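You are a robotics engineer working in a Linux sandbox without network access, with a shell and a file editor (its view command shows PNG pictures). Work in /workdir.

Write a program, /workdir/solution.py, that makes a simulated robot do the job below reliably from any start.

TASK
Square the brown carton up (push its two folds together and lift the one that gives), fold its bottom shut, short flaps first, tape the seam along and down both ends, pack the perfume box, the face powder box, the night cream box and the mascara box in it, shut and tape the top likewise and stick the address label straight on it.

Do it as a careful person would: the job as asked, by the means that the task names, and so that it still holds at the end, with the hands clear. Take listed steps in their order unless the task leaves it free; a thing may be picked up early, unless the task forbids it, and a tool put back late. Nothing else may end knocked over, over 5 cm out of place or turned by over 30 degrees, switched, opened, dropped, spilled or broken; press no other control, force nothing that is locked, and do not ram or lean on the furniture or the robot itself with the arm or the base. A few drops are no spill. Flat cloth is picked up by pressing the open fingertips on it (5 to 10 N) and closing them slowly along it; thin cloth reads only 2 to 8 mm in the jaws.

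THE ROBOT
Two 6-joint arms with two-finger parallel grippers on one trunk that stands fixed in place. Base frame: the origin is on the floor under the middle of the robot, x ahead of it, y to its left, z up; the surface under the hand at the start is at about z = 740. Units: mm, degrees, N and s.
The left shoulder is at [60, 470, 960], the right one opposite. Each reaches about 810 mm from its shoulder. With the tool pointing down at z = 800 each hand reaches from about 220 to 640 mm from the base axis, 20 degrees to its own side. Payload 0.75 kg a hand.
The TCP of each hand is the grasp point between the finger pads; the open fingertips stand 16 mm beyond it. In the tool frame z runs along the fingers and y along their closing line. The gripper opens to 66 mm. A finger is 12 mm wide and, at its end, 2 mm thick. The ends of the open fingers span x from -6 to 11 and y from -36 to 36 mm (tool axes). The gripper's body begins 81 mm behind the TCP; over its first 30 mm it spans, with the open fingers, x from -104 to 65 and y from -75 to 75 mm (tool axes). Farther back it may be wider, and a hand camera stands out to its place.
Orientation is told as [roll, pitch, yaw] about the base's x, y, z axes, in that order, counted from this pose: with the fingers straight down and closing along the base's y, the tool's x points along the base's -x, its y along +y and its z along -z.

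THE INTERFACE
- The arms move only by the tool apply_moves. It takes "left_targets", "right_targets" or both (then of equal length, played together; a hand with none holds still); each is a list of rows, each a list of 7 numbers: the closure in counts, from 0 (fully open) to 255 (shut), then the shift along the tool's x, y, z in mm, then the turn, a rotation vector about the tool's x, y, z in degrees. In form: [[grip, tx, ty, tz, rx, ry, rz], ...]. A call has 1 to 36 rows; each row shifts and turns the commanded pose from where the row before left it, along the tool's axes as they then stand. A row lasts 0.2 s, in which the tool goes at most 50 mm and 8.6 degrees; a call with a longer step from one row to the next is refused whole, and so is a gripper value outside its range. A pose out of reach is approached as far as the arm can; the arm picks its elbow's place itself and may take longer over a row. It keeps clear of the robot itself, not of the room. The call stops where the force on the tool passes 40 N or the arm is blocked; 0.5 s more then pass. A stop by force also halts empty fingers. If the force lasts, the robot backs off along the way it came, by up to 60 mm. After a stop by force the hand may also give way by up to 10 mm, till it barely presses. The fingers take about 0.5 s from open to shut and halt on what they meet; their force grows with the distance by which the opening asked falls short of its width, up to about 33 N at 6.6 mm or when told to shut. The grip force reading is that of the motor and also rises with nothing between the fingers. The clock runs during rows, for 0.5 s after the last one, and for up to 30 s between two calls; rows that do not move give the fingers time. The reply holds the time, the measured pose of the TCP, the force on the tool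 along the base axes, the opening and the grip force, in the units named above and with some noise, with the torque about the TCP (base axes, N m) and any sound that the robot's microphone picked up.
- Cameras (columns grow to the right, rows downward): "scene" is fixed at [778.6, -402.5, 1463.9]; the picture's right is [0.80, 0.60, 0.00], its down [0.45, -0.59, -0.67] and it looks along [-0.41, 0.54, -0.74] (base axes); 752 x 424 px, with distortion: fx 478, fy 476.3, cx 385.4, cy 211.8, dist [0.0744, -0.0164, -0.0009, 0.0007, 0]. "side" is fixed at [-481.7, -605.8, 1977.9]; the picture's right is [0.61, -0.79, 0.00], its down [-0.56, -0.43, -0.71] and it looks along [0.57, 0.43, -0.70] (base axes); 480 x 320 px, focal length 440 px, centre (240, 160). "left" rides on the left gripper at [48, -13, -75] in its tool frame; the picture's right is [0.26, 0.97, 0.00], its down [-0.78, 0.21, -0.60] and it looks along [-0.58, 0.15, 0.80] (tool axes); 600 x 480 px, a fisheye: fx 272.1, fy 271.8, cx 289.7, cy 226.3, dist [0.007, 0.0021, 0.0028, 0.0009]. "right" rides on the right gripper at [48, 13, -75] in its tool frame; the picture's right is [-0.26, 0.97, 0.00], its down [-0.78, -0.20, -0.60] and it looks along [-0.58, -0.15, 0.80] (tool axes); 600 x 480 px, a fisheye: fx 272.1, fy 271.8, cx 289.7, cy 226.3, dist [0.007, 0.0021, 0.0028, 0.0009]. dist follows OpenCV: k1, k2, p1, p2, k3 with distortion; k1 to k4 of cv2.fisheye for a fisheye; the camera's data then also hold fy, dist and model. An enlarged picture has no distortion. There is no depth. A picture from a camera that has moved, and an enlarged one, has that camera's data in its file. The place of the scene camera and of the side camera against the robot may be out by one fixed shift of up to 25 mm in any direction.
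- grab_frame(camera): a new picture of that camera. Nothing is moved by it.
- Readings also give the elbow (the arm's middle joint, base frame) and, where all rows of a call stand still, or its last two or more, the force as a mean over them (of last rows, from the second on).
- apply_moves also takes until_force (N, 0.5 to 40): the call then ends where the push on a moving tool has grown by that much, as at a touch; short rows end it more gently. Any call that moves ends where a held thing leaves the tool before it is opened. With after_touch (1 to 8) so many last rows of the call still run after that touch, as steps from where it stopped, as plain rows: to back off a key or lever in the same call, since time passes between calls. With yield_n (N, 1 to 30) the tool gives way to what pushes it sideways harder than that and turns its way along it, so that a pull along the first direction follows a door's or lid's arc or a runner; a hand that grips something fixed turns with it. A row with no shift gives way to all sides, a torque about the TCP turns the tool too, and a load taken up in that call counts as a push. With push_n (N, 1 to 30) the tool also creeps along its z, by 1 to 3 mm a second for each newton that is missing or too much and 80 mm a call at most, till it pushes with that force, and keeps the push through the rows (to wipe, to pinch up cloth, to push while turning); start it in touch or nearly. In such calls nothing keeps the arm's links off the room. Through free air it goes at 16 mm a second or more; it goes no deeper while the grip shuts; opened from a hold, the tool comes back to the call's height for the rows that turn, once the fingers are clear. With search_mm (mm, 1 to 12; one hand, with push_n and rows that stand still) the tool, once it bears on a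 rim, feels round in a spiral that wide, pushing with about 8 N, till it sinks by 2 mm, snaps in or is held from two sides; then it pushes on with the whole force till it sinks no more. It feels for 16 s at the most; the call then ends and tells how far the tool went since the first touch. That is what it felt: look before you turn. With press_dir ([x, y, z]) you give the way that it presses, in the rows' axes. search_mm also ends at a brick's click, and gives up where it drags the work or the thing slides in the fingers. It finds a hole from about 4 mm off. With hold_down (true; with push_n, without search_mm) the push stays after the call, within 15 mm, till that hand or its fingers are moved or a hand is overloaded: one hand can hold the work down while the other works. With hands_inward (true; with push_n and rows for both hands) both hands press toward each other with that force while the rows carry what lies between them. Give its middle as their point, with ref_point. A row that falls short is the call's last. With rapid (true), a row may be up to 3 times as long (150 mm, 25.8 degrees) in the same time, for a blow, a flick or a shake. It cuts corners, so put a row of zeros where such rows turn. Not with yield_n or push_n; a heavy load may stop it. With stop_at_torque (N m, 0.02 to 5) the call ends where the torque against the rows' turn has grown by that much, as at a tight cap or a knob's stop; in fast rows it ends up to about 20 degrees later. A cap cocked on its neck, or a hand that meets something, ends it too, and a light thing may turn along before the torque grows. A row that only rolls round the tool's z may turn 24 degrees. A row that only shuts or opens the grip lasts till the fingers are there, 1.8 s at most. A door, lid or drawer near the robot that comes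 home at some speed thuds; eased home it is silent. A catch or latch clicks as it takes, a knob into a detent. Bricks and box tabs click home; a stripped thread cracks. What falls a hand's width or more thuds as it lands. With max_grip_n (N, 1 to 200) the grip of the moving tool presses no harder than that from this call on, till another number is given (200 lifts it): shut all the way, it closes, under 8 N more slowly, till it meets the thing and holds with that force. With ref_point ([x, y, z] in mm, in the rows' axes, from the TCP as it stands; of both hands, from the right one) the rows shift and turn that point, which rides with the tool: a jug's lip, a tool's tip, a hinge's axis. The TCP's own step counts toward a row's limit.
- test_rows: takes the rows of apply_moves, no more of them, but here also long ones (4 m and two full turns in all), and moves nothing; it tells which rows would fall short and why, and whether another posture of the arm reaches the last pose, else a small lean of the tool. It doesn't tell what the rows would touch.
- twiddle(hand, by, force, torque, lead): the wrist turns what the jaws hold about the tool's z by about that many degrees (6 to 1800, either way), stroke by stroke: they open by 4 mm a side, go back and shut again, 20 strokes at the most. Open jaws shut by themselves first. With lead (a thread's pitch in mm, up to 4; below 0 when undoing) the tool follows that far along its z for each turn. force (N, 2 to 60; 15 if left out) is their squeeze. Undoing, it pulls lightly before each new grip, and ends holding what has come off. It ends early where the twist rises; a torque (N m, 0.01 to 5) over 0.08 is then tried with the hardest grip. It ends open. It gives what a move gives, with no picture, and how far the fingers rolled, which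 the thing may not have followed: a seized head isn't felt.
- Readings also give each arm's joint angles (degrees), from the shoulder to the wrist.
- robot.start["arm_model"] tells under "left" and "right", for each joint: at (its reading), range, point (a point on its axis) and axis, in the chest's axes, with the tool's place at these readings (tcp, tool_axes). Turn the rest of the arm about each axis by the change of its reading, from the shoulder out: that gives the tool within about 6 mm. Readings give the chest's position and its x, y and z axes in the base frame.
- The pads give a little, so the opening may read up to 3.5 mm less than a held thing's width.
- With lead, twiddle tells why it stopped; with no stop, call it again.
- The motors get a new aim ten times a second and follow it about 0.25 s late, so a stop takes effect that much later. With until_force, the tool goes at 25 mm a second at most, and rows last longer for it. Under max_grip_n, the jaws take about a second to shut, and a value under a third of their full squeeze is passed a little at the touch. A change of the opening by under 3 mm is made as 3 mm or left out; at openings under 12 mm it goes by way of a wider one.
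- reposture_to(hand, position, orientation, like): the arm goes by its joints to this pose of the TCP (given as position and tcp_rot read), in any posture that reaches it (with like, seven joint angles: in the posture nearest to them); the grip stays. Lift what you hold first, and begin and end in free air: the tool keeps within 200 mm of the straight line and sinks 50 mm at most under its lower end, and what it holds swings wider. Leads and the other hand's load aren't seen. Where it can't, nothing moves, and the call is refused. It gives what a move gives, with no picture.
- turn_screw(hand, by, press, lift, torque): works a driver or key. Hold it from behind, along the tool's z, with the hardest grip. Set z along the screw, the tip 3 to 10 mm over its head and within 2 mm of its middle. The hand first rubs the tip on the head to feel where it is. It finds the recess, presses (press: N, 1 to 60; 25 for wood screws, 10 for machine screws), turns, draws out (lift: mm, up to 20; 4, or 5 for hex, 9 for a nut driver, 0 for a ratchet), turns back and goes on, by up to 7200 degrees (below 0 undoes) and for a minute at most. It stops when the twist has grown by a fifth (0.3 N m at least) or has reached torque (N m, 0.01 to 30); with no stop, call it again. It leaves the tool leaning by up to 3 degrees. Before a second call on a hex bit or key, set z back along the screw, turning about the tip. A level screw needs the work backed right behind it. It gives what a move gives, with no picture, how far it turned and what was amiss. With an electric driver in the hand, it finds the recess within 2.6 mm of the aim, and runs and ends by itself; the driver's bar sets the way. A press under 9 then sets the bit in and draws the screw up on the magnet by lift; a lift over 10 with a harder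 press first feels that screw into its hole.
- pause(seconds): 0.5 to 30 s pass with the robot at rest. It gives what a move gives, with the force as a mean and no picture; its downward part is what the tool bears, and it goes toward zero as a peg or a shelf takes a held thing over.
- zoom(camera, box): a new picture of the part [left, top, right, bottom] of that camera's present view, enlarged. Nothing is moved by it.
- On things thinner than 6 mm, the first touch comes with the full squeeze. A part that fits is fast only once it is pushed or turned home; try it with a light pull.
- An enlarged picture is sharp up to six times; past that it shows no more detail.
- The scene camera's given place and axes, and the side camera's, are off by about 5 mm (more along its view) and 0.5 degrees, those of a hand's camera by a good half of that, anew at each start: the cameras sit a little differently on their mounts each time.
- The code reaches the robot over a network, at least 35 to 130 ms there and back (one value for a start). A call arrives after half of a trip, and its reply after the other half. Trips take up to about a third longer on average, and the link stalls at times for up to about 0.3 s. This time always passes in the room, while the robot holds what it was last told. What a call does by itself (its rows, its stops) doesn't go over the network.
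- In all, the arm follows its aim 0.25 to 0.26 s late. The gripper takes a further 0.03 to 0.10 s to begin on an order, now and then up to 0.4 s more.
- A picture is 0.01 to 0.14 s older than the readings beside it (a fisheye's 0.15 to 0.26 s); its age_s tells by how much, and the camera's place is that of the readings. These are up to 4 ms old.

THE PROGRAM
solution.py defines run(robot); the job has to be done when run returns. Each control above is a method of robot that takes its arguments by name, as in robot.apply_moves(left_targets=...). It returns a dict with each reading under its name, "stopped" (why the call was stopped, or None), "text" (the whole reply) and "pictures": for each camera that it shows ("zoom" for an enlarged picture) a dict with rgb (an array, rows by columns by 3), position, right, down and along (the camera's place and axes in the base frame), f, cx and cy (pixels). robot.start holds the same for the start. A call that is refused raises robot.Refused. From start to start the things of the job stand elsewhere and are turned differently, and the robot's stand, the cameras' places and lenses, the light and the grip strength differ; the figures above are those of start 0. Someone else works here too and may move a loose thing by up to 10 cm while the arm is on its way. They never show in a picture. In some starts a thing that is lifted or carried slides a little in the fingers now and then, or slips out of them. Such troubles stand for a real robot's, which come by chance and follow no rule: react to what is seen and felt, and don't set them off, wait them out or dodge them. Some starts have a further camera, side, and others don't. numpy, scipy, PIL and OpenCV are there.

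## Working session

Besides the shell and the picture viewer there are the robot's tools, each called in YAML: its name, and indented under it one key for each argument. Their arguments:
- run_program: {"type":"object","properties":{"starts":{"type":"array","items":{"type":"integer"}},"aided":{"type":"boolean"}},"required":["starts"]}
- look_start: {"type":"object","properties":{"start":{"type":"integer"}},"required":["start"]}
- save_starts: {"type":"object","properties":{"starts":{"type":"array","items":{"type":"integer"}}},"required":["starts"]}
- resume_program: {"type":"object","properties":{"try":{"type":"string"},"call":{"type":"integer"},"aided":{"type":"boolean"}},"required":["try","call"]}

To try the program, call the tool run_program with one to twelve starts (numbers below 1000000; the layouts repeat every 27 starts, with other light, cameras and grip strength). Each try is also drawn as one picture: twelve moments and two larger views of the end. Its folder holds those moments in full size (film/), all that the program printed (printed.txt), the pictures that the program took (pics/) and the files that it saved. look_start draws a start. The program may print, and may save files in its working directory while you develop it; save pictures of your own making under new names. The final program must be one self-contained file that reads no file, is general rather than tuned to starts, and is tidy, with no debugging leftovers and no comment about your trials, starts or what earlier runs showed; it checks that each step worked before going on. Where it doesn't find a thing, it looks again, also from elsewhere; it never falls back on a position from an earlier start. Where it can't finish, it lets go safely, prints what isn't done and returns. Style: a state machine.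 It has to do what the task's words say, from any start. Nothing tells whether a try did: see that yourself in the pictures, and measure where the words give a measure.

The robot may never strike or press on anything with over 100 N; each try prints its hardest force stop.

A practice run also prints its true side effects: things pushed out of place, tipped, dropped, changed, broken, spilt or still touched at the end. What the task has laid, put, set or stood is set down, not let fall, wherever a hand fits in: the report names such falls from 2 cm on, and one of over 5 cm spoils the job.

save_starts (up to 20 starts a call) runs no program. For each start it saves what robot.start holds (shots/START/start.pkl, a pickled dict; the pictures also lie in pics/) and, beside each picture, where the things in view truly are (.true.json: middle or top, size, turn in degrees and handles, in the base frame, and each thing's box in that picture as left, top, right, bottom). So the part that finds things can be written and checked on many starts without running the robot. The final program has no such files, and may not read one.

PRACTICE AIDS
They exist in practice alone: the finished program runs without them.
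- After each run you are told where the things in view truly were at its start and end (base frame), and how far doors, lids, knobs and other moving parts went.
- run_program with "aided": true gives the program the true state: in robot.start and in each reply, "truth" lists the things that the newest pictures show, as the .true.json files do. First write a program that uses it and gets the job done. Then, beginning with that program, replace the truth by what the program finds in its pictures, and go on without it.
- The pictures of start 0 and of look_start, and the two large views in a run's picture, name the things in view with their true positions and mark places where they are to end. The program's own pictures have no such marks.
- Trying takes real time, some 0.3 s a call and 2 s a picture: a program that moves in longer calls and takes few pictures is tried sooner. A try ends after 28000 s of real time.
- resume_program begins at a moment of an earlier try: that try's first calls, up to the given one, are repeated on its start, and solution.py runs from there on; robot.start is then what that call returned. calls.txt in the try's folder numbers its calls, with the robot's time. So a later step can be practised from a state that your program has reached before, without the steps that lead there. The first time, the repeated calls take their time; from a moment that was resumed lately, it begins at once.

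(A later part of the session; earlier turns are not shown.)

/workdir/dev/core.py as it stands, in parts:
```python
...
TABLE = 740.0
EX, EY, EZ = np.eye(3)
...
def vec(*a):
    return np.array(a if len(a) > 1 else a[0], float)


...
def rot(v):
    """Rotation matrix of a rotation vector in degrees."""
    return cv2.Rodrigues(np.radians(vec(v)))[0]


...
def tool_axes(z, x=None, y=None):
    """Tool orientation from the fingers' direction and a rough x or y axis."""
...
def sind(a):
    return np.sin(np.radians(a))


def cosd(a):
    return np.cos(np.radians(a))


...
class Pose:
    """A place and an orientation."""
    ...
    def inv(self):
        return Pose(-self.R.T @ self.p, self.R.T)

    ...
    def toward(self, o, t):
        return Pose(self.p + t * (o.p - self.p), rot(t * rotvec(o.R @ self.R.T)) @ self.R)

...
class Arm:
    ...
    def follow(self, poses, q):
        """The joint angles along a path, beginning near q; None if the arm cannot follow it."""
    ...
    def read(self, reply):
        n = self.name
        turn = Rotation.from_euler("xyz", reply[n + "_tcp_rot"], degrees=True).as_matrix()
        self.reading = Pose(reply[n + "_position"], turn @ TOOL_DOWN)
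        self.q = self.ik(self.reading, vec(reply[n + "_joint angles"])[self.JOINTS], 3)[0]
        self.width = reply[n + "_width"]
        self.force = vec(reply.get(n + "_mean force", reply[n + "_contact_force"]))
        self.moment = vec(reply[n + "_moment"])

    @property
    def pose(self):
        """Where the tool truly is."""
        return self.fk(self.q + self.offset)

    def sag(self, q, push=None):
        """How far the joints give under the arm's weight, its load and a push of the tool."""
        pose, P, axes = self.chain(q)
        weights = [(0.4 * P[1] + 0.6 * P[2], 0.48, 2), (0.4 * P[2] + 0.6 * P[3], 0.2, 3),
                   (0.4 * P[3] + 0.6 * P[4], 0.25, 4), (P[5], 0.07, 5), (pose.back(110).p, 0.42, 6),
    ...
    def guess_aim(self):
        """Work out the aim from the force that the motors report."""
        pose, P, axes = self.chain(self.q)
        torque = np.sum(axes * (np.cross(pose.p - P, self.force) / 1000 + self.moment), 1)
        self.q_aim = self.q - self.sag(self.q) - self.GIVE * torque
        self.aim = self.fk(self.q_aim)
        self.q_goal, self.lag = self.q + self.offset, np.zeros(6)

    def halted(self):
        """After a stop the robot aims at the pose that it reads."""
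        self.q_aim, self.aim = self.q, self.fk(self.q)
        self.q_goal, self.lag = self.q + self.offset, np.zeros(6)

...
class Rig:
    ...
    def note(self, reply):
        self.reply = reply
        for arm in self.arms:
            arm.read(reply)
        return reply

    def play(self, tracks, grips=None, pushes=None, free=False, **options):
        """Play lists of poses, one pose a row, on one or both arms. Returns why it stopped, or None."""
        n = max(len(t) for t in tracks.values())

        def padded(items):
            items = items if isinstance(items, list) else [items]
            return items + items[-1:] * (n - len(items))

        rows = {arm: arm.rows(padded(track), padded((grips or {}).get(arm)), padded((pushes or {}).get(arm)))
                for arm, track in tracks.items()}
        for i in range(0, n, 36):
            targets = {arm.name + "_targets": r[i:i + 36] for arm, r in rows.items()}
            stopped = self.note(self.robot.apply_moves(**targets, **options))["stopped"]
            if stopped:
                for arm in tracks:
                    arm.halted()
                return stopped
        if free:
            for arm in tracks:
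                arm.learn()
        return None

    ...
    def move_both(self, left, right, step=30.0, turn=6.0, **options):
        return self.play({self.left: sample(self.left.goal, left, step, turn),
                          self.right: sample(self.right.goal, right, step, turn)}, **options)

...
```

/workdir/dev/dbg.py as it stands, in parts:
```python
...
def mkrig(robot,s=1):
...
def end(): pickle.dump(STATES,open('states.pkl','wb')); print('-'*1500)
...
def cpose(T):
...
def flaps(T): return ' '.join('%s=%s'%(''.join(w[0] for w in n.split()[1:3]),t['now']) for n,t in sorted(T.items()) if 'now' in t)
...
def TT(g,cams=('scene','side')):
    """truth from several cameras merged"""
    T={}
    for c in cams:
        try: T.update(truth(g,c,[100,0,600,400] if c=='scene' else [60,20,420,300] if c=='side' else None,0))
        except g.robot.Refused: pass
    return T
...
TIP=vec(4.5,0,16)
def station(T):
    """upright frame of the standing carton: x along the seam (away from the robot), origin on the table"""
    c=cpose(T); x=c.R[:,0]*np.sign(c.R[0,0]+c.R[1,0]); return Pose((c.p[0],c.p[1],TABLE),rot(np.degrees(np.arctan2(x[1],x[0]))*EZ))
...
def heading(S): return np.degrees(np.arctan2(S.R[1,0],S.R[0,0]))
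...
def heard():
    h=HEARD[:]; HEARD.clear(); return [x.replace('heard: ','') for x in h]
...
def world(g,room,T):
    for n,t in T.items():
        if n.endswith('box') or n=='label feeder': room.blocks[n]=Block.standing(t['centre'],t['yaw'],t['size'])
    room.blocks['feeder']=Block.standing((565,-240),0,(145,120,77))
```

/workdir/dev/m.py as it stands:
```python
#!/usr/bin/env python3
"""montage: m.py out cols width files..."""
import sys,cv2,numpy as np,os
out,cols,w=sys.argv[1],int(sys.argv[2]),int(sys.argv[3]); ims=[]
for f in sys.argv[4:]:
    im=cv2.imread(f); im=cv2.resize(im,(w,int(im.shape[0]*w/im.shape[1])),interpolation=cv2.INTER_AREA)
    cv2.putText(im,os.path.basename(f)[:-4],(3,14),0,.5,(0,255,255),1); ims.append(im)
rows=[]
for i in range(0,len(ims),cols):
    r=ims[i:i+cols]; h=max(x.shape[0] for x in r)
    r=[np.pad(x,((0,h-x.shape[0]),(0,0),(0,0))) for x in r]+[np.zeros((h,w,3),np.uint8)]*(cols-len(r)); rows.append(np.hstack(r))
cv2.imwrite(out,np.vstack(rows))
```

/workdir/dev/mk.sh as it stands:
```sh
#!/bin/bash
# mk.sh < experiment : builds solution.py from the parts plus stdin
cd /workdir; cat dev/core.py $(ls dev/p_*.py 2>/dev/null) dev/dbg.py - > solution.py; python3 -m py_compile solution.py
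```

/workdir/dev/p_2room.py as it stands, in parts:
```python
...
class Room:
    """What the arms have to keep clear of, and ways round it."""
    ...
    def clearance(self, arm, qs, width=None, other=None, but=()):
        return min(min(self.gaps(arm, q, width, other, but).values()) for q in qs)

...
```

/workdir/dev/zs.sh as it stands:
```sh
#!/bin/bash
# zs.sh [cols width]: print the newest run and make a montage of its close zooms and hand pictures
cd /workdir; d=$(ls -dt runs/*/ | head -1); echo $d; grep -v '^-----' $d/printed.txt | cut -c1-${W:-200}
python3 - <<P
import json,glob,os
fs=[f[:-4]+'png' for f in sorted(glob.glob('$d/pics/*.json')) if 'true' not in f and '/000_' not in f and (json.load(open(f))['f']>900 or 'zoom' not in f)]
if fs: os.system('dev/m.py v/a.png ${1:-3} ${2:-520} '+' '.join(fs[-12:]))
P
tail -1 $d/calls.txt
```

View /workdir/v/a.png

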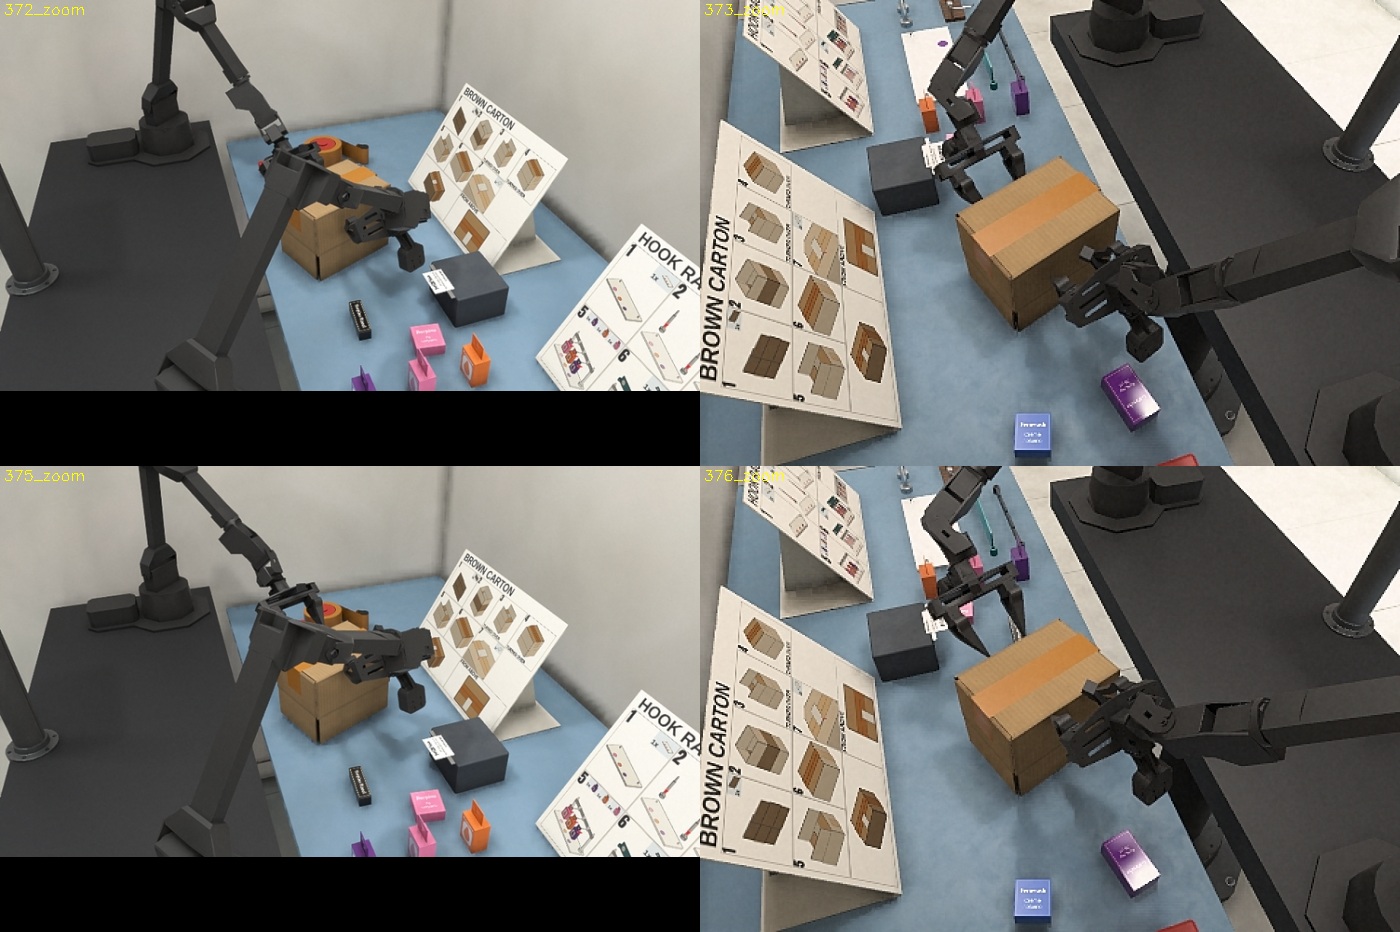

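```bash
cd /workdir; dev/mk.sh <<'E'
def run(robot):
  try:
    g=mkrig(robot); L,R=g.arms; room=Room(g)
    T=TT(g); S=station(T)
    fl={a:np.sign(a.pose.R[:,1]@S.R[:,0]) for a in g.arms}
    def hand(a,z,p,off=0):
        return S@Pose((0,a.side*(74+off),z),tool_axes(vec(0,-a.side*cosd(p),-sind(p)),y=EX*fl[a]))@Pose(-TIP)
    def play(zs,p,N):
        g.play({a:[hand(a,z,p) for z in zs] for a in g.arms},pushes={a:[(-a.side*n*S.R[:,1],TIP) for n in np.broadcast_to(N,len(zs))] for a in g.arms})
        T=TT(g,('side',)); C=S.inv()@cpose(T); print(p,zs[-1],C.p,C.R[:,2]*100,[(S.inv()@a.pose@TIP,S.R.T@a.force) for a in g.arms],heard()); return C
    play([106]*6,38,np.linspace(0,14,6))
    for z in (112,118,124,130): play([z-3,z],38,14)
    for k in range(2): play([130]*5,38,14)
    play([130]*5,38,28); play([136,142],38,28); play([142]*5,38,28)
    play(np.linspace(142,106,6),38,np.linspace(14,0,6))
    g.move_both(*[[hand(a,106,38,15)] for a in g.arms],step=12); S=station(TT(g))
    g.move_both(*[[hand(a,110,15,10)] for a in g.arms],step=12)
    play([110]*6,15,np.linspace(0,14,6)); play([116,122,128,134],15,14); play([134]*5,15,14)
  finally: end()
E
```

```text
(no output)
```

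resume_program:
  try: "068_start1"
  call: 325
  aided: true

```text
start 1: the program ran to its end; ended at 519 s after 35 calls; force stops 0; side effects: pc carton is still touched; pc carton back is still touched; picture: runs/069_start1/film.png
truly, at the start (base frame, mm): perfume box middle [323.0, 280.0, 757.0], turned 13.0 degrees; brown carton inside top [355.0, 105.0, 813.0], turned -90.0 degrees; face powder box middle [459.0, -317.0, 752.0], turned -10.0 degrees; night cream box middle [473.0, 291.0, 758.0], turned 164.0 degrees; mascara box middle [359.0, -225.0, 751.0], turned 175.0 degrees; address label middle [513.0, -240.0, 815.0], turned -90.0 degrees; brown carton left bottom flap middle [318.0, 135.0, 748.0], turned to 0.0 degrees (shut 90.0, open 0.0); brown carton front bottom flap middle [314.0, 105.0, 742.0], turned to 0.0 degrees (shut 90.0, open 0.0); brown carton left wall middle [395.0, 135.0, 748.0], turned to 2.0 degrees (shut 90.0, open 0.0); brown carton back bottom flap middle [314.0, -35.0, 751.0], turned to 0.0 degrees (shut 90.0, open 0.0); brown carton right bottom flap middle [318.0, -65.0, 744.0], turned to -0.0 degrees (shut 90.0, open 0.0); brown carton left top flap middle [472.0, 135.0, 748.0], turned to 0.0 degrees (shut 90.0, open 0.0); brown carton front top flap middle [476.0, 105.0, 742.0], turned to 0.0 degrees (shut 90.0, open 0.0); brown carton back wall middle [395.0, -35.0, 751.0], turned to 178.0 degrees (shut 90.0, open 0.0); brown carton right wall middle [395.0, -65.0, 744.0], turned to 2.0 degrees (shut 90.0, open 0.0); brown carton back top flap middle [476.0, -35.0, 751.0], turned to 0.0 degrees (shut 90.0, open 0.0)
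truly, at the end (base frame, mm): brown carton middle [362.0, 84.0, 879.0], turned -158.0 degrees; perfume box middle [323.0, 280.0, 757.0], turned 13.0 degrees; brown carton inside top [388.0, 17.0, 919.0], turned -158.0 degrees; face powder box middle [459.0, -317.0, 752.0], turned -10.0 degrees; night cream box middle [472.0, 292.0, 758.0], turned 163.0 degrees; mascara box middle [359.0, -225.0, 751.0], turned 175.0 degrees; address label middle [513.0, -240.0, 815.0], turned -90.0 degrees; brown carton back wall middle [414.0, -50.0, 879.0], turned to 90.6 degrees (shut 90.0, open 0.0); brown carton back bottom flap middle [400.0, -17.0, 925.0], turned to 90.2 degrees (shut 90.0, open 0.0); brown carton front bottom flap middle [374.0, 51.0, 924.0], turned to 90.2 degrees (shut 90.0, open 0.0); brown carton front top flap middle [363.0, 84.0, 797.0], turned to 0.7 degrees (shut 90.0, open 0.0); brown carton back top flap middle [415.0, -49.0, 798.0], turned to 0.4 degrees (shut 90.0, open 0.0); brown carton left bottom flap middle [449.0, 42.0, 922.0], turned to 89.9 degrees (shut 90.0, open 0.0); brown carton left wall middle [482.0, 55.0, 880.0], turned to 89.4 degrees (shut 90.0, open 0.0); brown carton right wall middle [293.0, -21.0, 878.0], turned to 89.4 degrees (shut 90.0, open 0.0); brown carton left top flap middle [483.0, 55.0, 803.0], turned to 1.3 degrees (shut 90.0, open 0.0)
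truly, parts that move: brown carton left bottom flap turns from 90 (shut) to 0 (open) degrees: 0 at the start, 0 to 89.9 on the way, 89.9 at the end; brown carton front bottom flap turns from 90 (shut) to 0 (open) degrees: 0 at the start, 0 to 90.3 on the way, 90.2 at the end; brown carton left wall turns from 90 (shut) to 0 (open) degrees: 2 at the start, 2 to 89.4 on the way, 89.4 at the end; brown carton back bottom flap turns from 90 (shut) to 0 (open) degrees: 0 at the start, 0 to 90.3 on the way, 90.2 at the end; brown carton right bottom flap turns from 90 (shut) to 0 (open) degrees: -0 at the start, -0 to 89.9 on the way, 89.9 at the end; brown carton left top flap turns from 90 (shut) to 0 (open) degrees: 0 at the start, 0 to 1.3 on the way, 1.3 at the end; brown carton front top flap turns from 90 (shut) to 0 (open) degrees: 0 at the start, 0 to 1.4 on the way, 0.7 at the end; brown carton back wall turns from 90 (shut) to 0 (open) degrees: 178 at the start, 90.6 to 178 on the way, 90.6 at the end
red one']
38 142 [ -0.3  -8.5 116.5] [   0.     0.2 -100. ] [(array([ -3.2,  68.2, 154.7]), array([-0.3,  0.9,  0. ])), (array([  5.2, -86. , 143.9]), array([-4. , -1.9, -0.5]))] ['stopped in row 4 (right hand): the arm was blocked (hand on something outside); the commanded pose is now the measured one']
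38 106.0 [  0.3  -4.6 116.2] [  -0.     0.1 -100. ] [(array([  3.2,  71.8, 112.5]), array([0.3, 1.6, 3.1])), (array([  9. , -82.3, 120.1]), array([ 1.9, -2.6,  1.5]))] []
15 110 [  2.1  -3.  116.2] [  -0.   -0. -100.] [(array([  5. ,  71.6, 117.6]), array([-1.2, 20.5,  4.3])), (array([  8.4, -79.1, 123.5]), array([ -6.3, -17.9,   3.6]))] []
15 134 [  1.   -3.5 138.8] [   1.1   -0.3 -100. ] [(array([  4.4,  71.1, 139.8]), array([ 2.2, 11.2, -6.4])), (array([  6.8, -79.1, 146.5]), array([  5.3, -14. ,  -3.3]))] []
15 134 [  1.   -3.5 138.8] [   1.1   -0.3 -100. ] [(array([  4.4,  71.1, 139.9]), array([ 2.2, 10.9, -6.4])), (array([  6.8, -79.1, 146.5]), array([  5.5, -13.5,  -3. ]))] []
------------------------------------------------------------------------------------------------------------------------------------------------------------------------------------------------------------------------------------------------------------------------------------------------------------------------------------------------------------------------------------------------------------------------------------------------------------------------------------------------------------------------------------------------------------------------------------------------------------------------------------------------------------------------------------------------------------------------------------------------------------------------------------------------------------------------------------------------------------------------------------------------------------------------------------------------------------------------------------------------------------------------------------------------------------------------------------------------------------------------------------------------------------------------------------------------------------------------------------------------------------------------------------------------------------------------------------------------------------------------------------------------------------------------------------------------------------------------------------------------------------------------------------------------------------
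```

```bash
cd /workdir; W=260 dev/zs.sh
```

```text
runs/069_start1/
restored 2.02
38 106 [  0.2  -1.2 116.2] [   0.   -0. -100.] [(array([  3.1,  75.4, 105.7]), array([-1.5, 18.2,  0.9])), (array([  1.9, -78.1, 103.6]), array([ -3.7, -15.9,   0.7]))] []
38 112 [ -0.1  -1.  116.2] [  -0.    0. -100.] [(array([  4.2,  75.4, 111.2]), array([-0.1, 15.4, -4.5])), (array([  1.9, -78. , 108.1]), array([  2.3, -13.9,  -3.6]))] []
38 118 [ -0.1  -1.  116.2] [  -0.    0. -100.] [(array([  4.3,  75.4, 116.5]), array([ 0.2, 15.7, -4.2])), (array([  2.3, -78. , 115.1]), array([  3.4, -14.8,  -3.1]))] []
38 124 [ -0.1  -1.  116.2] [  -0.    0. -100.] [(array([  4.5,  75.3, 123.3]), array([-0.1, 16.8, -4.1])), (array([  1.7, -78. , 120.5]), array([  2.6, -14.4,  -3.9]))] []
38 130 [ -0.1  -1.  116.5] [  -0.     0.2 -100. ] [(array([  4.5,  75.2, 129.5]), array([ 0.8, 16.4, -3.3])), (array([  1.4, -78.1, 125.6]), array([  0.9, -14.3,  -3.1]))] []
38 130 [ -0.1  -1.  116.5] [  -0.     0.2 -100. ] [(array([  4.5,  75.2, 129.6]), array([ 0.5, 16. , -3.7])), (array([  1.4, -78.1, 125.6]), array([  1.2, -14.4,  -3.4]))] []
38 130 [ -0.1  -1.  116.5] [  -0.     0.2 -100. ] [(array([  4.5,  75.1, 129.6]), array([ 0.4, 15.8, -3.6])), (array([  1.3, -78.2, 125.7]), array([  1.4, -14.4,  -3.4]))] []
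38 130 [ -0.1  -3.  116.2] [  -0.1   -0.  -100. ] [(array([  4.8,  73.8, 131.6]), array([ 0.8, 25.5, -2. ])), (array([  1.8, -80.2, 126.4]), array([  1.2, -24.3,  -3. ]))] ['stopped in row 3 (right hand): the arm was blocked (hand on something outside); the co
38 142 [ -0.   -7.7 116.2] [   0.     0.1 -100. ] [(array([  0.5,  68.9, 154.4]), array([0.7, 0.2, 0.5])), (array([  7.4, -84.8, 146.1]), array([-3.4, -1.8,  0. ]))] ['stopped in row 2 (right hand): the arm was blocked (hand on something outside); the commande
38 142 [ -0.3  -8.5 116.5] [   0.     0.2 -100. ] [(array([ -3.2,  68.2, 154.7]), array([-0.3,  0.9,  0. ])), (array([  5.2, -86. , 143.9]), array([-4. , -1.9, -0.5]))] ['stopped in row 4 (right hand): the arm was blocked (hand on something outside); the comma
38 106.0 [  0.3  -4.6 116.2] [  -0.     0.1 -100. ] [(array([  3.2,  71.8, 112.5]), array([0.3, 1.6, 3.1])), (array([  9. , -82.3, 120.1]), array([ 1.9, -2.6,  1.5]))] []
15 110 [  2.1  -3.  116.2] [  -0.   -0. -100.] [(array([  5. ,  71.6, 117.6]), array([-1.2, 20.5,  4.3])), (array([  8.4, -79.1, 123.5]), array([ -6.3, -17.9,   3.6]))] []
15 134 [  1.   -3.5 138.8] [   1.1   -0.3 -100. ] [(array([  4.4,  71.1, 139.8]), array([ 2.2, 11.2, -6.4])), (array([  6.8, -79.1, 146.5]), array([  5.3, -14. ,  -3.3]))] []
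15 134 [  1.   -3.5 138.8] [   1.1   -0.3 -100. ] [(array([  4.4,  71.1, 139.9]), array([ 2.2, 10.9, -6.4])), (array([  6.8, -79.1, 146.5]), array([  5.5, -13.5,  -3. ]))] []
360 519.1 s zoom
```

```bash
cd /workdir; python3 - <<'E'
s=open('dev/core.py').read()
s=s.replace('''                for arm in tracks:
                    arm.halted()
''','''                self.note(self.robot.pause(seconds=0.8))
                for arm in tracks:
                    arm.guess_aim()
''')
a=s.index('    def halted'); b=s.index('    @property\n    def goal')
s=s[:a]+s[b:]
open('dev/core.py','w').write(s)
E
dev/mk.sh <<'E'
def run(robot):
  try:
    g=mkrig(robot); L,R=g.arms; room=Room(g)
    T=TT(g); S=station(T); world(g,room,T)
    fl={a:np.sign(a.pose.R[:,1]@S.R[:,0]) for a in g.arms}
    S1=Pose((410,60,TABLE),rot(22*EZ))
    def hand(a,C,th,z,p,off=0):
        Q=rot(th*EY); return C@Pose((0,a.side*(74+off),z),Q@tool_axes(vec(0,-a.side*cosd(p),-sind(p)),y=EX*fl[a]))@Pose(-TIP)
    def play(ks,N):
        g.play({a:[hand(a,*k) for k in ks] for a in g.arms},pushes={a:[(-a.side*n*k[0].R[:,1],TIP) for k,n in zip(ks,np.broadcast_to(N,len(ks)))] for a in g.arms})
        T=TT(g,('side',)); C=ks[-1][0].inv()@cpose(T); print(ks[-1][1:],C.p,C.R[:,2]*100,[(ks[-1][0].inv()@a.pose@TIP,a.q[4].round()) for a in g.arms],heard()); return C
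    K=[(S.toward(S1,t),180*t,165,np.interp(t,[0,.3,1],[12,8,-12])) for t in np.linspace(0,1,37)]
    for a in g.arms:
        qs=a.follow([hand(a,S,0,116,12)]+[hand(a,*k) for k in K]+[hand(a,S1,180,60,-25)],a.q_goal); print(None if qs is None else (qs[::8],room.clearance(a,qs,66)))
    g.move_both(*[[hand(a,S,0,116,12,10)] for a in g.arms],step=12,free=True)
    N=12
    play([(S,0,116,12)]*6,np.linspace(0,N,6)); C=play([(S,0,z,12) for z in np.linspace(116,165,9)],N)
    if C.p[2]<150: return
    for i in range(0,37,9): play(K[i:i+10],N)
    for p in (20,28,36): play([(S1,180,165-(p-12)*4+32*(1-t),-(p-8*(1-t))) for t in np.linspace(0,1,6)],N)
    play([(S1,180,z,-36) for z in np.linspace(69,48,6)],N); play([(S1,180,48,-36)]*6,np.linspace(N,-1,6))
    g.move_both(*[[hand(a,S1,180,60,-36,40)] for a in g.arms],step=12); T=TT(g); print(flaps(T),station(T),heading(station(T)),heard())
  finally: end()
E
```

```text
(no output)
```

resume_program:
  try: "068_start1"
  call: 325
  aided: true

```text
start 1: the program ran to its end; ended at 528 s after 34 calls; force stops 3, the hardest at 55 N; side effects: none; picture: runs/070_start1/film.png
truly, at the start (base frame, mm): perfume box middle [323.0, 280.0, 757.0], turned 13.0 degrees; brown carton inside top [355.0, 105.0, 813.0], turned -90.0 degrees; face powder box middle [459.0, -317.0, 752.0], turned -10.0 degrees; night cream box middle [473.0, 291.0, 758.0], turned 164.0 degrees; mascara box middle [359.0, -225.0, 751.0], turned 175.0 degrees; address label middle [513.0, -240.0, 815.0], turned -90.0 degrees; brown carton left bottom flap middle [318.0, 135.0, 748.0], turned to 0.0 degrees (shut 90.0, open 0.0); brown carton front bottom flap middle [314.0, 105.0, 742.0], turned to 0.0 degrees (shut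 90.0, open 0.0); brown carton left wall middle [395.0, 135.0, 748.0], turned to 2.0 degrees (shut 90.0, open 0.0); brown carton back bottom flap middle [314.0, -35.0, 751.0], turned to 0.0 degrees (shut 90.0, open 0.0); brown carton right bottom flap middle [318.0, -65.0, 744.0], turned to -0.0 degrees (shut 90.0, open 0.0); brown carton left top flap middle [472.0, 135.0, 748.0], turned to 0.0 degrees (shut 90.0, open 0.0); brown carton front top flap middle [476.0, 105.0, 742.0], turned to 0.0 degrees (shut 90.0, open 0.0); brown carton back wall middle [395.0, -35.0, 751.0], turned to 178.0 degrees (shut 90.0, open 0.0); brown carton right wall middle [395.0, -65.0, 744.0], turned to 2.0 degrees (shut 90.0, open 0.0); brown carton back top flap middle [476.0, -35.0, 751.0], turned to 0.0 degrees (shut 90.0, open 0.0)
truly, at the end (base frame, mm): brown carton middle [392.0, 117.0, 787.0], turned 24.0 degrees; perfume box middle [323.0, 280.0, 757.0], turned 13.0 degrees; face powder box middle [459.0, -317.0, 752.0], turned -10.0 degrees; night cream box middle [472.0, 292.0, 758.0], turned 163.0 degrees; mascara box middle [359.0, -225.0, 751.0], turned 175.0 degrees; address label middle [513.0, -240.0, 815.0], turned -90.0 degrees; brown carton back wall middle [451.0, -14.0, 787.0], turned to 90.5 degrees (shut 90.0, open 0.0); brown carton back top flap middle [449.0, -10.0, 868.0], turned to 7.8 degrees (shut 90.0, open 0.0); brown carton front top flap middle [392.0, 116.0, 869.0], turned to 1.5 degrees (shut 90.0, open 0.0); brown carton back bottom flap middle [436.0, 19.0, 742.0], turned to 90.2 degrees (shut 90.0, open 0.0); brown carton front bottom flap middle [406.0, 84.0, 742.0], turned to 90.2 degrees (shut 90.0, open 0.0); brown carton left bottom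 flap middle [361.0, 25.0, 746.0], turned to 89.8 degrees (shut 90.0, open 0.0); brown carton left wall middle [328.0, 10.0, 787.0], turned to 89.5 degrees (shut 90.0, open 0.0); brown carton left top flap middle [329.0, 11.0, 865.0], turned to 1.0 degrees (shut 90.0, open 0.0); brown carton right bottom flap middle [482.0, 78.0, 746.0], turned to 89.8 degrees (shut 90.0, open 0.0); brown carton right wall middle [515.0, 92.0, 787.0], turned to 89.5 degrees (shut 90.0, open 0.0)
truly, parts that move: brown carton left bottom flap turns from 90 (shut) to 0 (open) degrees: 0 at the start, 0 to 89.9 on the way, 89.8 at the end; brown carton front bottom flap turns from 90 (shut) to 0 (open) degrees: 0 at the start, 0 to 90.3 on the way, 90.2 at the end; brown carton left wall turns from 90 (shut) to 0 (open) degrees: 2 at the start, 2 to 89.5 on the way, 89.5 at the end; brown carton back bottom flap turns from 90 (shut) to 0 (open) degrees: 0 at the start, 0 to 90.3 on the way, 90.2 at the end; brown carton right bottom flap turns from 90 (shut) to 0 (open) degrees: -0 at the start, -0 to 89.9 on the way, 89.8 at the end; brown carton left top flap turns from 90 (shut) to 0 (open) degrees: 0 at the start, 0 to 1 on the way, 1 at the end; brown carton front top flap turns from 90 (shut) to 0 (open) degrees: 0 at the start, 0 to 12.8 on the way, 1.5 at the end; brown carton back wall turns from 90 (shut) to 0 (open) degrees: 178 at the start, 90.5 to 178 on the way, 90.5 at the end
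,  86.7]), np.float64(-66.0))] ['stopped in row 6 (left hand): the force on the tool passed its limit at 46 N (the readings are from after the stop); the commanded pose is now the measured one']
(180, np.float64(48.0), -36) [ 4.2 -8.2 47.4] [  0.1   0.  100. ] [(array([13.6, 68.9, 88.6]), np.float64(-35.0)), (array([ 11.7, -87.7,  86. ]), np.float64(-66.0))] ['stopped in row 4 (left hand): the force on the tool passed its limit at 52 N (the readings are from after the stop); the commanded pose is now the measured one']
(180, 48, -36) [  7.4 -12.4  47.4] [  0.1   0.  100. ] [(array([14.4, 66.5, 85.6]), np.float64(-36.0)), (array([ 16.2, -93.1,  86.6]), np.float64(-66.0))] ['stopped in row 3 (left hand): the force on the tool passed its limit at 55 N (the readings are from after the stop); the commanded pose is now the measured one']
bb=90.2 bt=7.8 bw=90.5 fb=90.2 ft=1.5 lb=89.8 lt=1.0 lw=89.5 rb=89.8 rw=89.5 [421.3  51.2 740. ] z[  0.   0. 100.] y[-41.  91.   0.] 23.911158704315262 []
---------------------------------------------------------------------------------------------------------------------------------------------------------------------------------------------------------------------------------------------------------------------------------------------------------------------------------------------------------------------------------------------------------------------------------------------------------------------------------------------------------------------------------------------------------------------------------------------------------------------------------------------------------------------------------------------------------------------------------------------------------------------------------------------------------------------------------------------------------------------------------------------------------------------------------------------------------------------------------------------------------------------------------------------------------------------------------------------------------------------------------------------------------------------------------------------------------------------------------------------------------------------------------------------------------------------------------------------------------------------------------------------------------------------------------------------------------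---------------------------------------------------------------------------------------------------
```

```bash
cd /workdir; W=260 dev/zs.sh
```

```text
runs/070_start1/
restored 2.02
(array([[  39.6,   31.1,  133.8,  -31.4,  -64.9, -172.1],
       [  34.7,   24.5,  133.4,  -43.2,  -65.6, -129.6],
       [  33.4,   28.7,  133.8,  -40.8,  -75.3,  -93.6],
       [  35.3,   27.6,  136.5,  -32.4,  -75.7,  -56.6],
       [  34.4,   21.7,  137.4,  -33.5,  -64.9,  -13.8]]), np.float64(4.287131433333798))
(array([[  27.9,   50.6,   83.3,  -94.4,  -77.3, -132.8],
       [  27.9,   50.2,   75.8,  -95.7,  -84.8,  -90.3],
       [  28.3,   53.6,   73.7,  -89.7,  -87.6,  -52.2],
       [  29.1,   51.3,   78.2,  -84.9,  -82.8,  -14.9],
       [  29.9,   48.8,   77.2,  -89.3,  -76.5,   29.4]]), np.float64(-8.219414442560605))
(0, 116, 12) [  0.8  -1.9 116.2] [  -0.    0. -100.] [(array([  4.7,  72.9, 114.3]), np.float64(-57.0)), (array([  1.6, -77.5, 115.3]), np.float64(-79.0))] []
(0, np.float64(165.0), 12) [  1.5  -4.1 161.9] [   0.3   -1.  -100. ] [(array([  5. ,  70.8, 159. ]), np.float64(-49.0)), (array([  1.8, -79.5, 161.8]), np.float64(-79.0))] []
(np.float64(45.0), 165, np.float64(8.666666666666666)) [  2.2  -6.3 164.1] [-69.7  -2.3 -71.7] [(array([  1.5,  69.4, 160.2]), np.float64(-61.0)), (array([  4. , -81.5, 165.1]), np.float64(-88.0))] []
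(np.float64(90.0), 165, np.float64(2.2857142857142847)) [  4.7  -5.6 164. ] [-99.9   4.7   0.2] [(array([  6. ,  69.4, 164.1]), np.float64(-70.0)), (array([  3.8, -81.5, 162.3]), np.float64(-88.0))] []
(np.float64(135.0), 165, np.float64(-4.857142857142858)) [  5.5  -6.4 162.9] [-70.7   3.9  70.6] [(array([  5.9,  68.3, 164.2]), np.float64(-63.0)), (array([  5.1, -82.1, 162.9]), np.float64(-81.0))] []
(np.float64(180.0), 165, np.float64(-12.0)) [  2.6  -8.  162.8] [-1.2  7.6 99.7] [(array([  0.2,  67.5, 162.1]), np.float64(-51.0)), (array([  5.9, -83.2, 166.6]), np.float64(-78.0))] []
(np.float64(180.0), 165, np.float64(-12.0)) [  2.5  -8.  162.8] [-1.2  7.6 99.7] [(array([  0.2,  67.6, 162. ]), np.float64(-51.0)), (array([  5.9, -83.1, 166.6]), np.float64(-78.0))] []
(180, np.float64(133.0), np.float64(-20.0)) [ 1.1  2.  47.3] [  0.2  -0.1 100. ] [(array([  0.9,  66.6, 136.7]), np.float64(-44.0)), (array([ -6.9, -57.5, 138.8]), np.float64(-74.0))] []
(180, np.float64(101.0), np.float64(-28.0)) [ 0.4 -0.2 47.2] [ -0.3   0.1 100. ] [(array([  6.9,  74. , 102.3]), np.float64(-35.0)), (array([  1.4, -69.1, 108.4]), np.float64(-70.0))] []
(180, np.float64(69.0), np.float64(-36.0)) [ 3.4 -5.  47.4] [  0.1   0.  100. ] [(array([12.4, 72.2, 89.4]), np.float64(-30.0)), (array([ 10.5, -84.2,  86.7]), np.float64(-66.0))] ['stopped in row 6 (left hand): the force on the tool passed its limit at 46 N (
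(180, np.float64(48.0), -36) [ 4.2 -8.2 47.4] [  0.1   0.  100. ] [(array([13.6, 68.9, 88.6]), np.float64(-35.0)), (array([ 11.7, -87.7,  86. ]), np.float64(-66.0))] ['stopped in row 4 (left hand): the force on the tool passed its limit at 52 N (the readings a
(180, 48, -36) [  7.4 -12.4  47.4] [  0.1   0.  100. ] [(array([14.4, 66.5, 85.6]), np.float64(-36.0)), (array([ 16.2, -93.1,  86.6]), np.float64(-66.0))] ['stopped in row 3 (left hand): the force on the tool passed its limit at 55 N (the readings are from aft
bb=90.2 bt=7.8 bw=90.5 fb=90.2 ft=1.5 lb=89.8 lt=1.0 lw=89.5 rb=89.8 rw=89.5 [421.3  51.2 740. ] z[  0.   0. 100.] y[-41.  91.   0.] 23.911158704315262 []
359 528.3 s zoom
```

```bash
cd /workdir
ls shots/3/pics shots/3; dev/m.py v/a.png 5 390 $(for s in $(seq 0 26); do ls shots/$s/pics/*scene.png | head -1; done)
```

```text
shots/3:
pics
start.pkl

shots/3/pics:
000_left.json
000_left.png
000_left.true.json
000_right.json
000_right.png
000_right.true.json
000_scene.json
000_scene.png
000_scene.true.json
000_side.json
000_side.png
000_side.true.json
```

View /workdir/v/a.png

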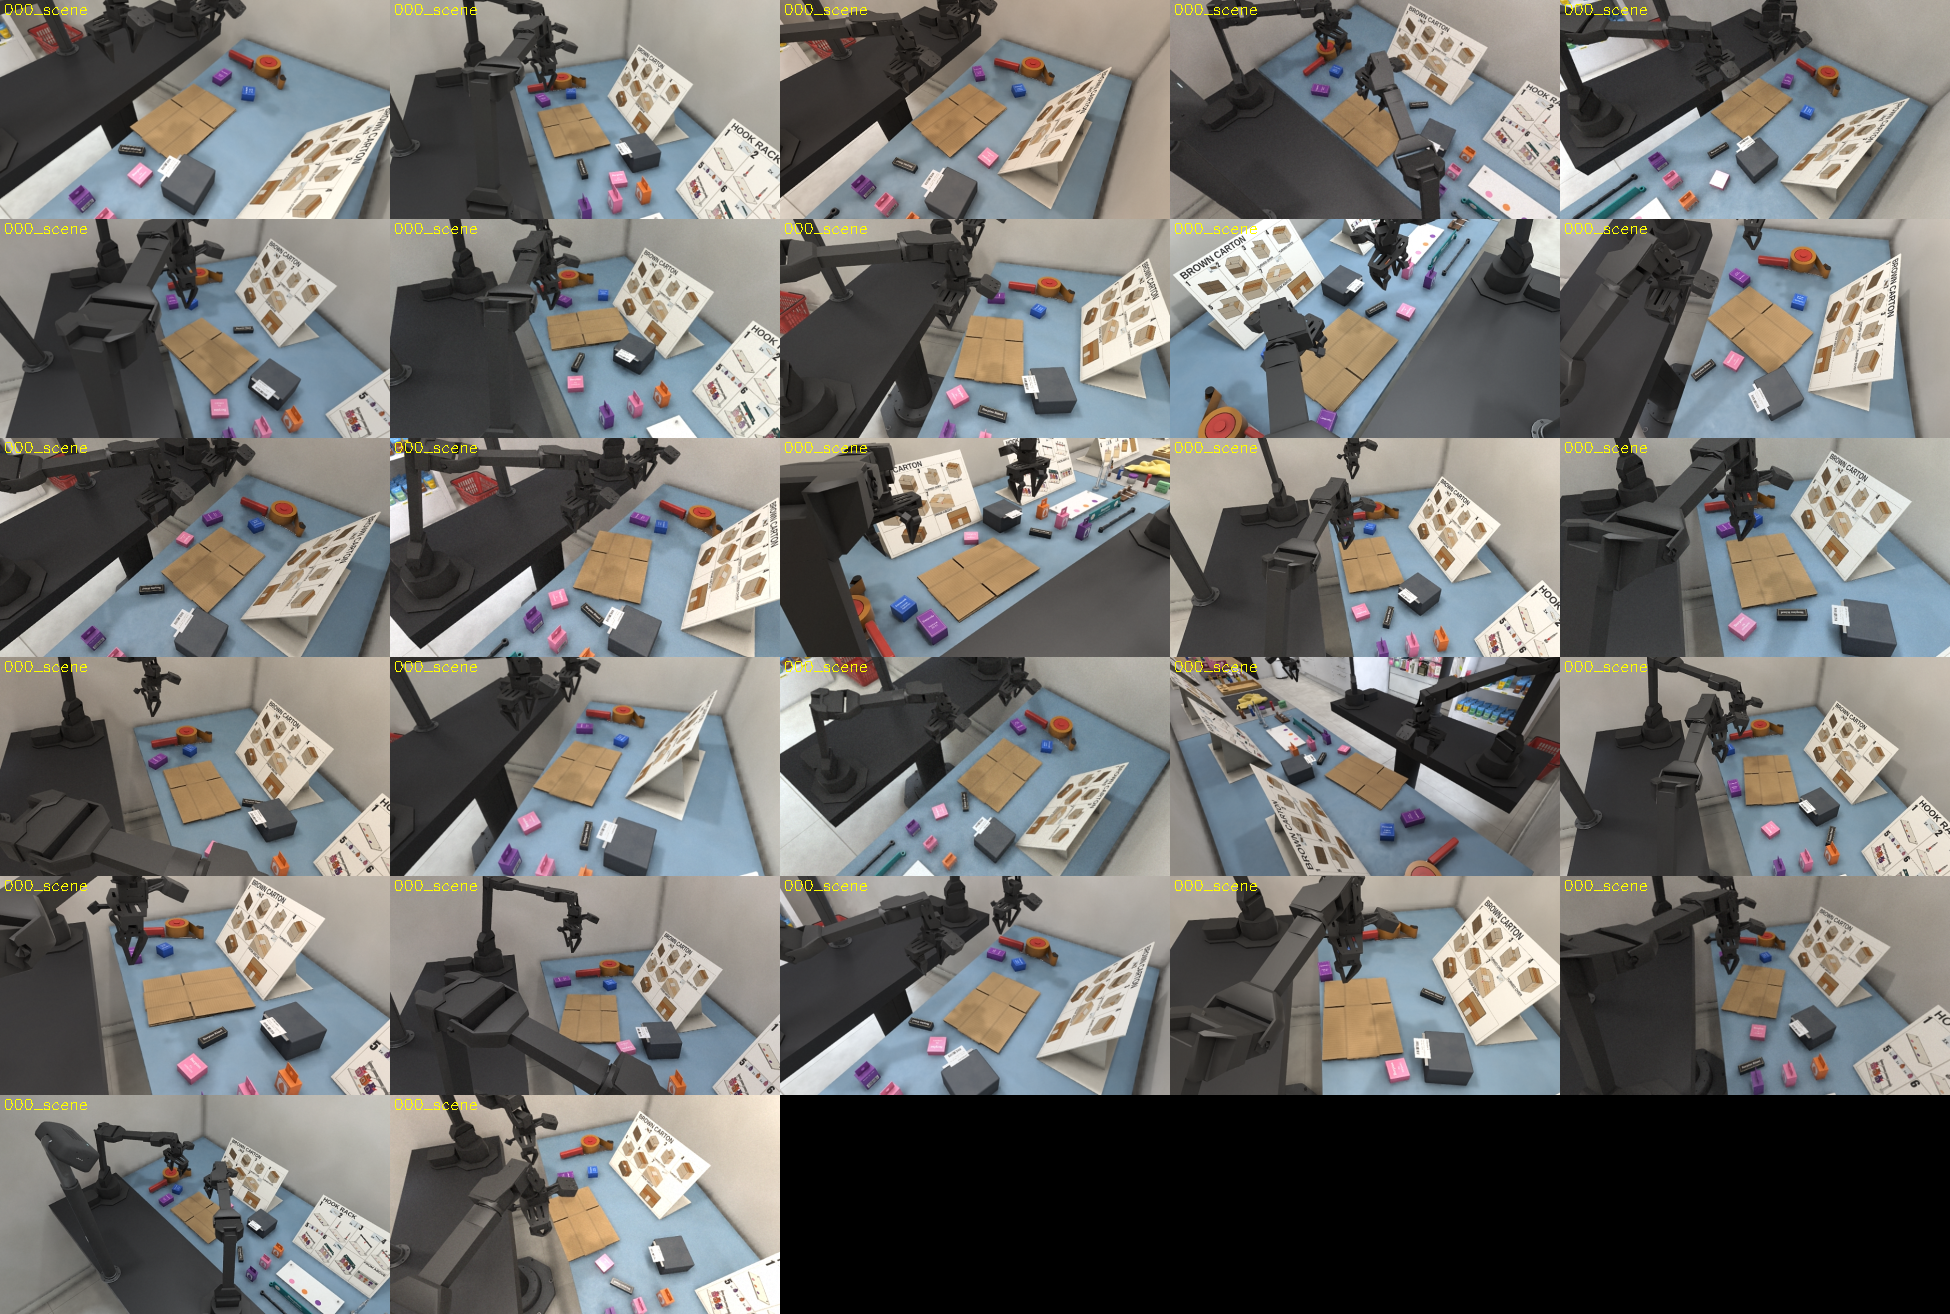

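```bash
cd /workdir; cat dev/cal3.py | cut -c1-220 | head -80; cat dev/t.py dev/off.py | cut -c1-200 | head -40; python3 - <<'E'
import json
d=json.load(open('shots/1/pics/000_scene.true.json'))
for t in d['things']: print({k:v for k,v in t.items() if k!='box'})
print(json.load(open('shots/1/pics/000_left.json')))
E
```

```text
import sys; sys.path.insert(0,'dev'); fns=sys.argv[1:]; sys.argv=sys.argv[:1]
from cal2 import *
for fn in fns:
  d=pickle.load(open(fn,'rb'))
  for h in('left','right'):
    K=Kin(d['model'][h],[0,0,960]); O=[o for o in d['out'] if o['h']==h]; prev=None; rows=[]
    for o in O:
        q=q6(o,h); p0,R0_=K.fk(q); pm=A(o[h+'_position']); Rm=rpy(*o[h+'_tcp_rot'])
        qc,e=K.ik(o['cmd'][0]-pm+p0,o['cmd'][1]@Rm.T@R0_,q)
        if prev is not None:
            rows.append((q-qc,np.sign(qc-prev),grav(K,q)))
            if fn==fns[0] and h=='left': print((qc-prev).round(0),q-qc,grav(K,q),o[h+'_contact_force'])
        prev=q
    E,S,G=map(np.array,zip(*rows))
    for j in range(6):
        M=np.c_[S[:,j],G[:,j]] if 0<j<5 else S[:,j:j+1]; c=np.linalg.lstsq(M,E[:,j],rcond=None)[0]; print(h,j,c,'res %.2f'%(E[:,j]-M@c).std(),end=' | ')
    print()
exec(open('/workdir/dev/pack1.py').read().split("if __name__")[0])
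def tool2(s,t,z,lean,tilt): return Pose((s,t,z),rot(tilt*EX)@rot(-lean*EY)@tool_axes(-EZ,x=-EX))  # D405 toward +s, lean>0 raises it
for fl,fs in ((-35,0),(-50,0),(-70,0),(-50,-35)):
    B=carton(fl,fs); print(fl,fs)
    for s in (-40,-20,0,20,40,60):
        print('  s',s,[tuple(np.round(max((gap(tool2(s,t,z,l,-k),B,58),l,k) for l in range(-15,36,5) for k in ((0,10,20) if t else (0,))),0).astype(int).tolist()) for t,z in ((0,40),(0,50),(0,70),(32,
    if fl<-40:
      for name,s,t,z,w in (('perfume',55,(10,38),46,52),('mascara',0,(10,40),38,30),('cream',-45,(28,42),48,56),('powder',-45,(28,40),42,60)):
        best=max((gap(tool(s,tt,z,l,np.sign(s)*-k,y),B,w),tt,l,k,y) for tt in np.linspace(*t,4) for l in range(0,26,5) for k in ((10,15,20,25) if s else (0,)) for y in (0,))
        print('  ',name,np.round(best,1))
import pickle,sys
exec(open('/workdir/dev/core.py').read())
np.set_printoptions(precision=1,suppress=True,linewidth=200)
Pose.__repr__=lambda s:'%s z%s y%s'%(s.p.round(1),(s.R[:,2]*100).round(),(s.R[:,1]*100).round())
S=pickle.load(open('/workdir/shots/1/start.pkl','rb'))
L,R=Arm('left',S),Arm('right',S)
import glob
for f in sorted(glob.glob('/workdir/dev/p_*.py')): exec(open(f).read())
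{'name': 'perfume box', 'centre': [323.0, 280.0, 757.0], 'size': [46.0, 80.0, 34.0], 'yaw': 13.0, 'tilt': 0, 'foot_top_z': [740.0, 774.0]}
{'name': 'brown carton inside', 'top': [355.0, 105.0, 813.0], 'size': [188.0, 128.0], 'yaw': -90.0}
{'name': 'face powder box', 'centre': [459.0, -317.0, 752.0], 'size': [54.0, 54.0, 24.0], 'yaw': -10.0, 'tilt': 0, 'foot_top_z': [740.0, 764.0]}
{'name': 'night cream box', 'centre': [473.0, 291.0, 758.0], 'size': [50.0, 50.0, 36.0], 'yaw': 164.0, 'tilt': 0, 'foot_top_z': [740.0, 776.0]}
{'name': 'mascara box', 'centre': [359.0, -225.0, 751.0], 'size': [24.0, 85.0, 22.0], 'yaw': 175.0, 'tilt': 0, 'foot_top_z': [740.0, 762.0]}
{'name': 'address label', 'centre': [513.0, -240.0, 815.0], 'size': [60.0, 40.0, 0.0], 'yaw': -90.0, 'tilt': 0, 'foot_top_z': [815.0, 816.0]}
{'name': 'brown carton left bottom flap', 'centre': [318.0, 135.0, 748.0], 'handles': [[290.0, 113.0, 749.0]], 'moves': 'turns', 'axis': [0.0, -1.0, 0.03], 'pivot': [353.0, 135.0, 748.0], 'now': 0.0, 'shut_open': [90.0, 0.0]}
{'name': 'brown carton front bottom flap', 'centre': [314.0, 105.0, 742.0], 'handles': [[286.0, 137.0, 742.0]], 'moves': 'turns', 'axis': [0.0, 1.0, 0.0], 'pivot': [349.0, 105.0, 742.0], 'now': 0.0, 'shut_open': [90.0, 0.0]}
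{'name': 'brown carton left wall', 'centre': [395.0, 135.0, 748.0], 'moves': 'turns', 'axis': [-1.0, 0.0, 0.0], 'pivot': [395.0, 65.0, 749.0], 'now': 2.0, 'shut_open': [90.0, 0.0]}
{'name': 'brown carton back bottom flap', 'centre': [314.0, -35.0, 751.0], 'handles': [[286.0, -67.0, 751.0]], 'moves': 'turns', 'axis': [0.0, -1.0, 0.0], 'pivot': [349.0, -35.0, 751.0], 'now': 0.0, 'shut_open': [90.0, 0.0]}
{'name': 'brown carton right bottom flap', 'centre': [318.0, -65.0, 744.0], 'handles': [[290.0, -43.0, 743.0]], 'moves': 'turns', 'axis': [0.0, 1.0, -0.03], 'pivot': [353.0, -65.0, 744.0], 'now': -0.0, 'shut_open': [90.0, 0.0]}
{'name': 'brown carton left top flap', 'centre': [472.0, 135.0, 748.0], 'handles': [[500.0, 135.0, 748.0]], 'moves': 'turns', 'axis': [0.0, 1.0, -0.03], 'pivot': [437.0, 135.0, 748.0], 'now': 0.0, 'shut_open': [90.0, 0.0]}
{'name': 'brown carton front top flap', 'centre': [476.0, 105.0, 742.0], 'handles': [[504.0, 105.0, 742.0]], 'moves': 'turns', 'axis': [0.0, -1.0, 0.0], 'pivot': [441.0, 105.0, 742.0], 'now': 0.0, 'shut_open': [90.0, 0.0]}
{'name': 'brown carton back wall', 'centre': [395.0, -35.0, 751.0], 'moves': 'turns', 'axis': [-1.0, 0.0, 0.0], 'pivot': [395.0, -135.0, 749.0], 'now': 178.0, 'shut_open': [90.0, 0.0]}
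{'name': 'brown carton right wall', 'centre': [395.0, -65.0, 744.0], 'moves': 'turns', 'axis': [-1.0, 0.0, 0.0], 'pivot': [395.0, 5.0, 743.0], 'now': 2.0, 'shut_open': [90.0, 0.0]}
{'name': 'brown carton back top flap', 'centre': [476.0, -35.0, 751.0], 'handles': [[504.0, -35.0, 751.0]], 'moves': 'turns', 'axis': [0.0, 1.0, 0.0], 'pivot': [441.0, -35.0, 751.0], 'now': 0.0, 'shut_open': [90.0, 0.0]}
{'position': [269.8, 141.5, 1103.1], 'right': [-0.2536, 0.9673, 0.0133], 'down': [0.7811, 0.1967, 0.5926], 'along': [0.5705, 0.1606, -0.8054], 'f': 272.1, 'cx': 289.7, 'cy': 226.3, 'fy': 271.8, 'dist': [0.007, 0.0021, 0.0028, 0.0009], 'model': 'fisheye', 'age_s': 0.217}
```

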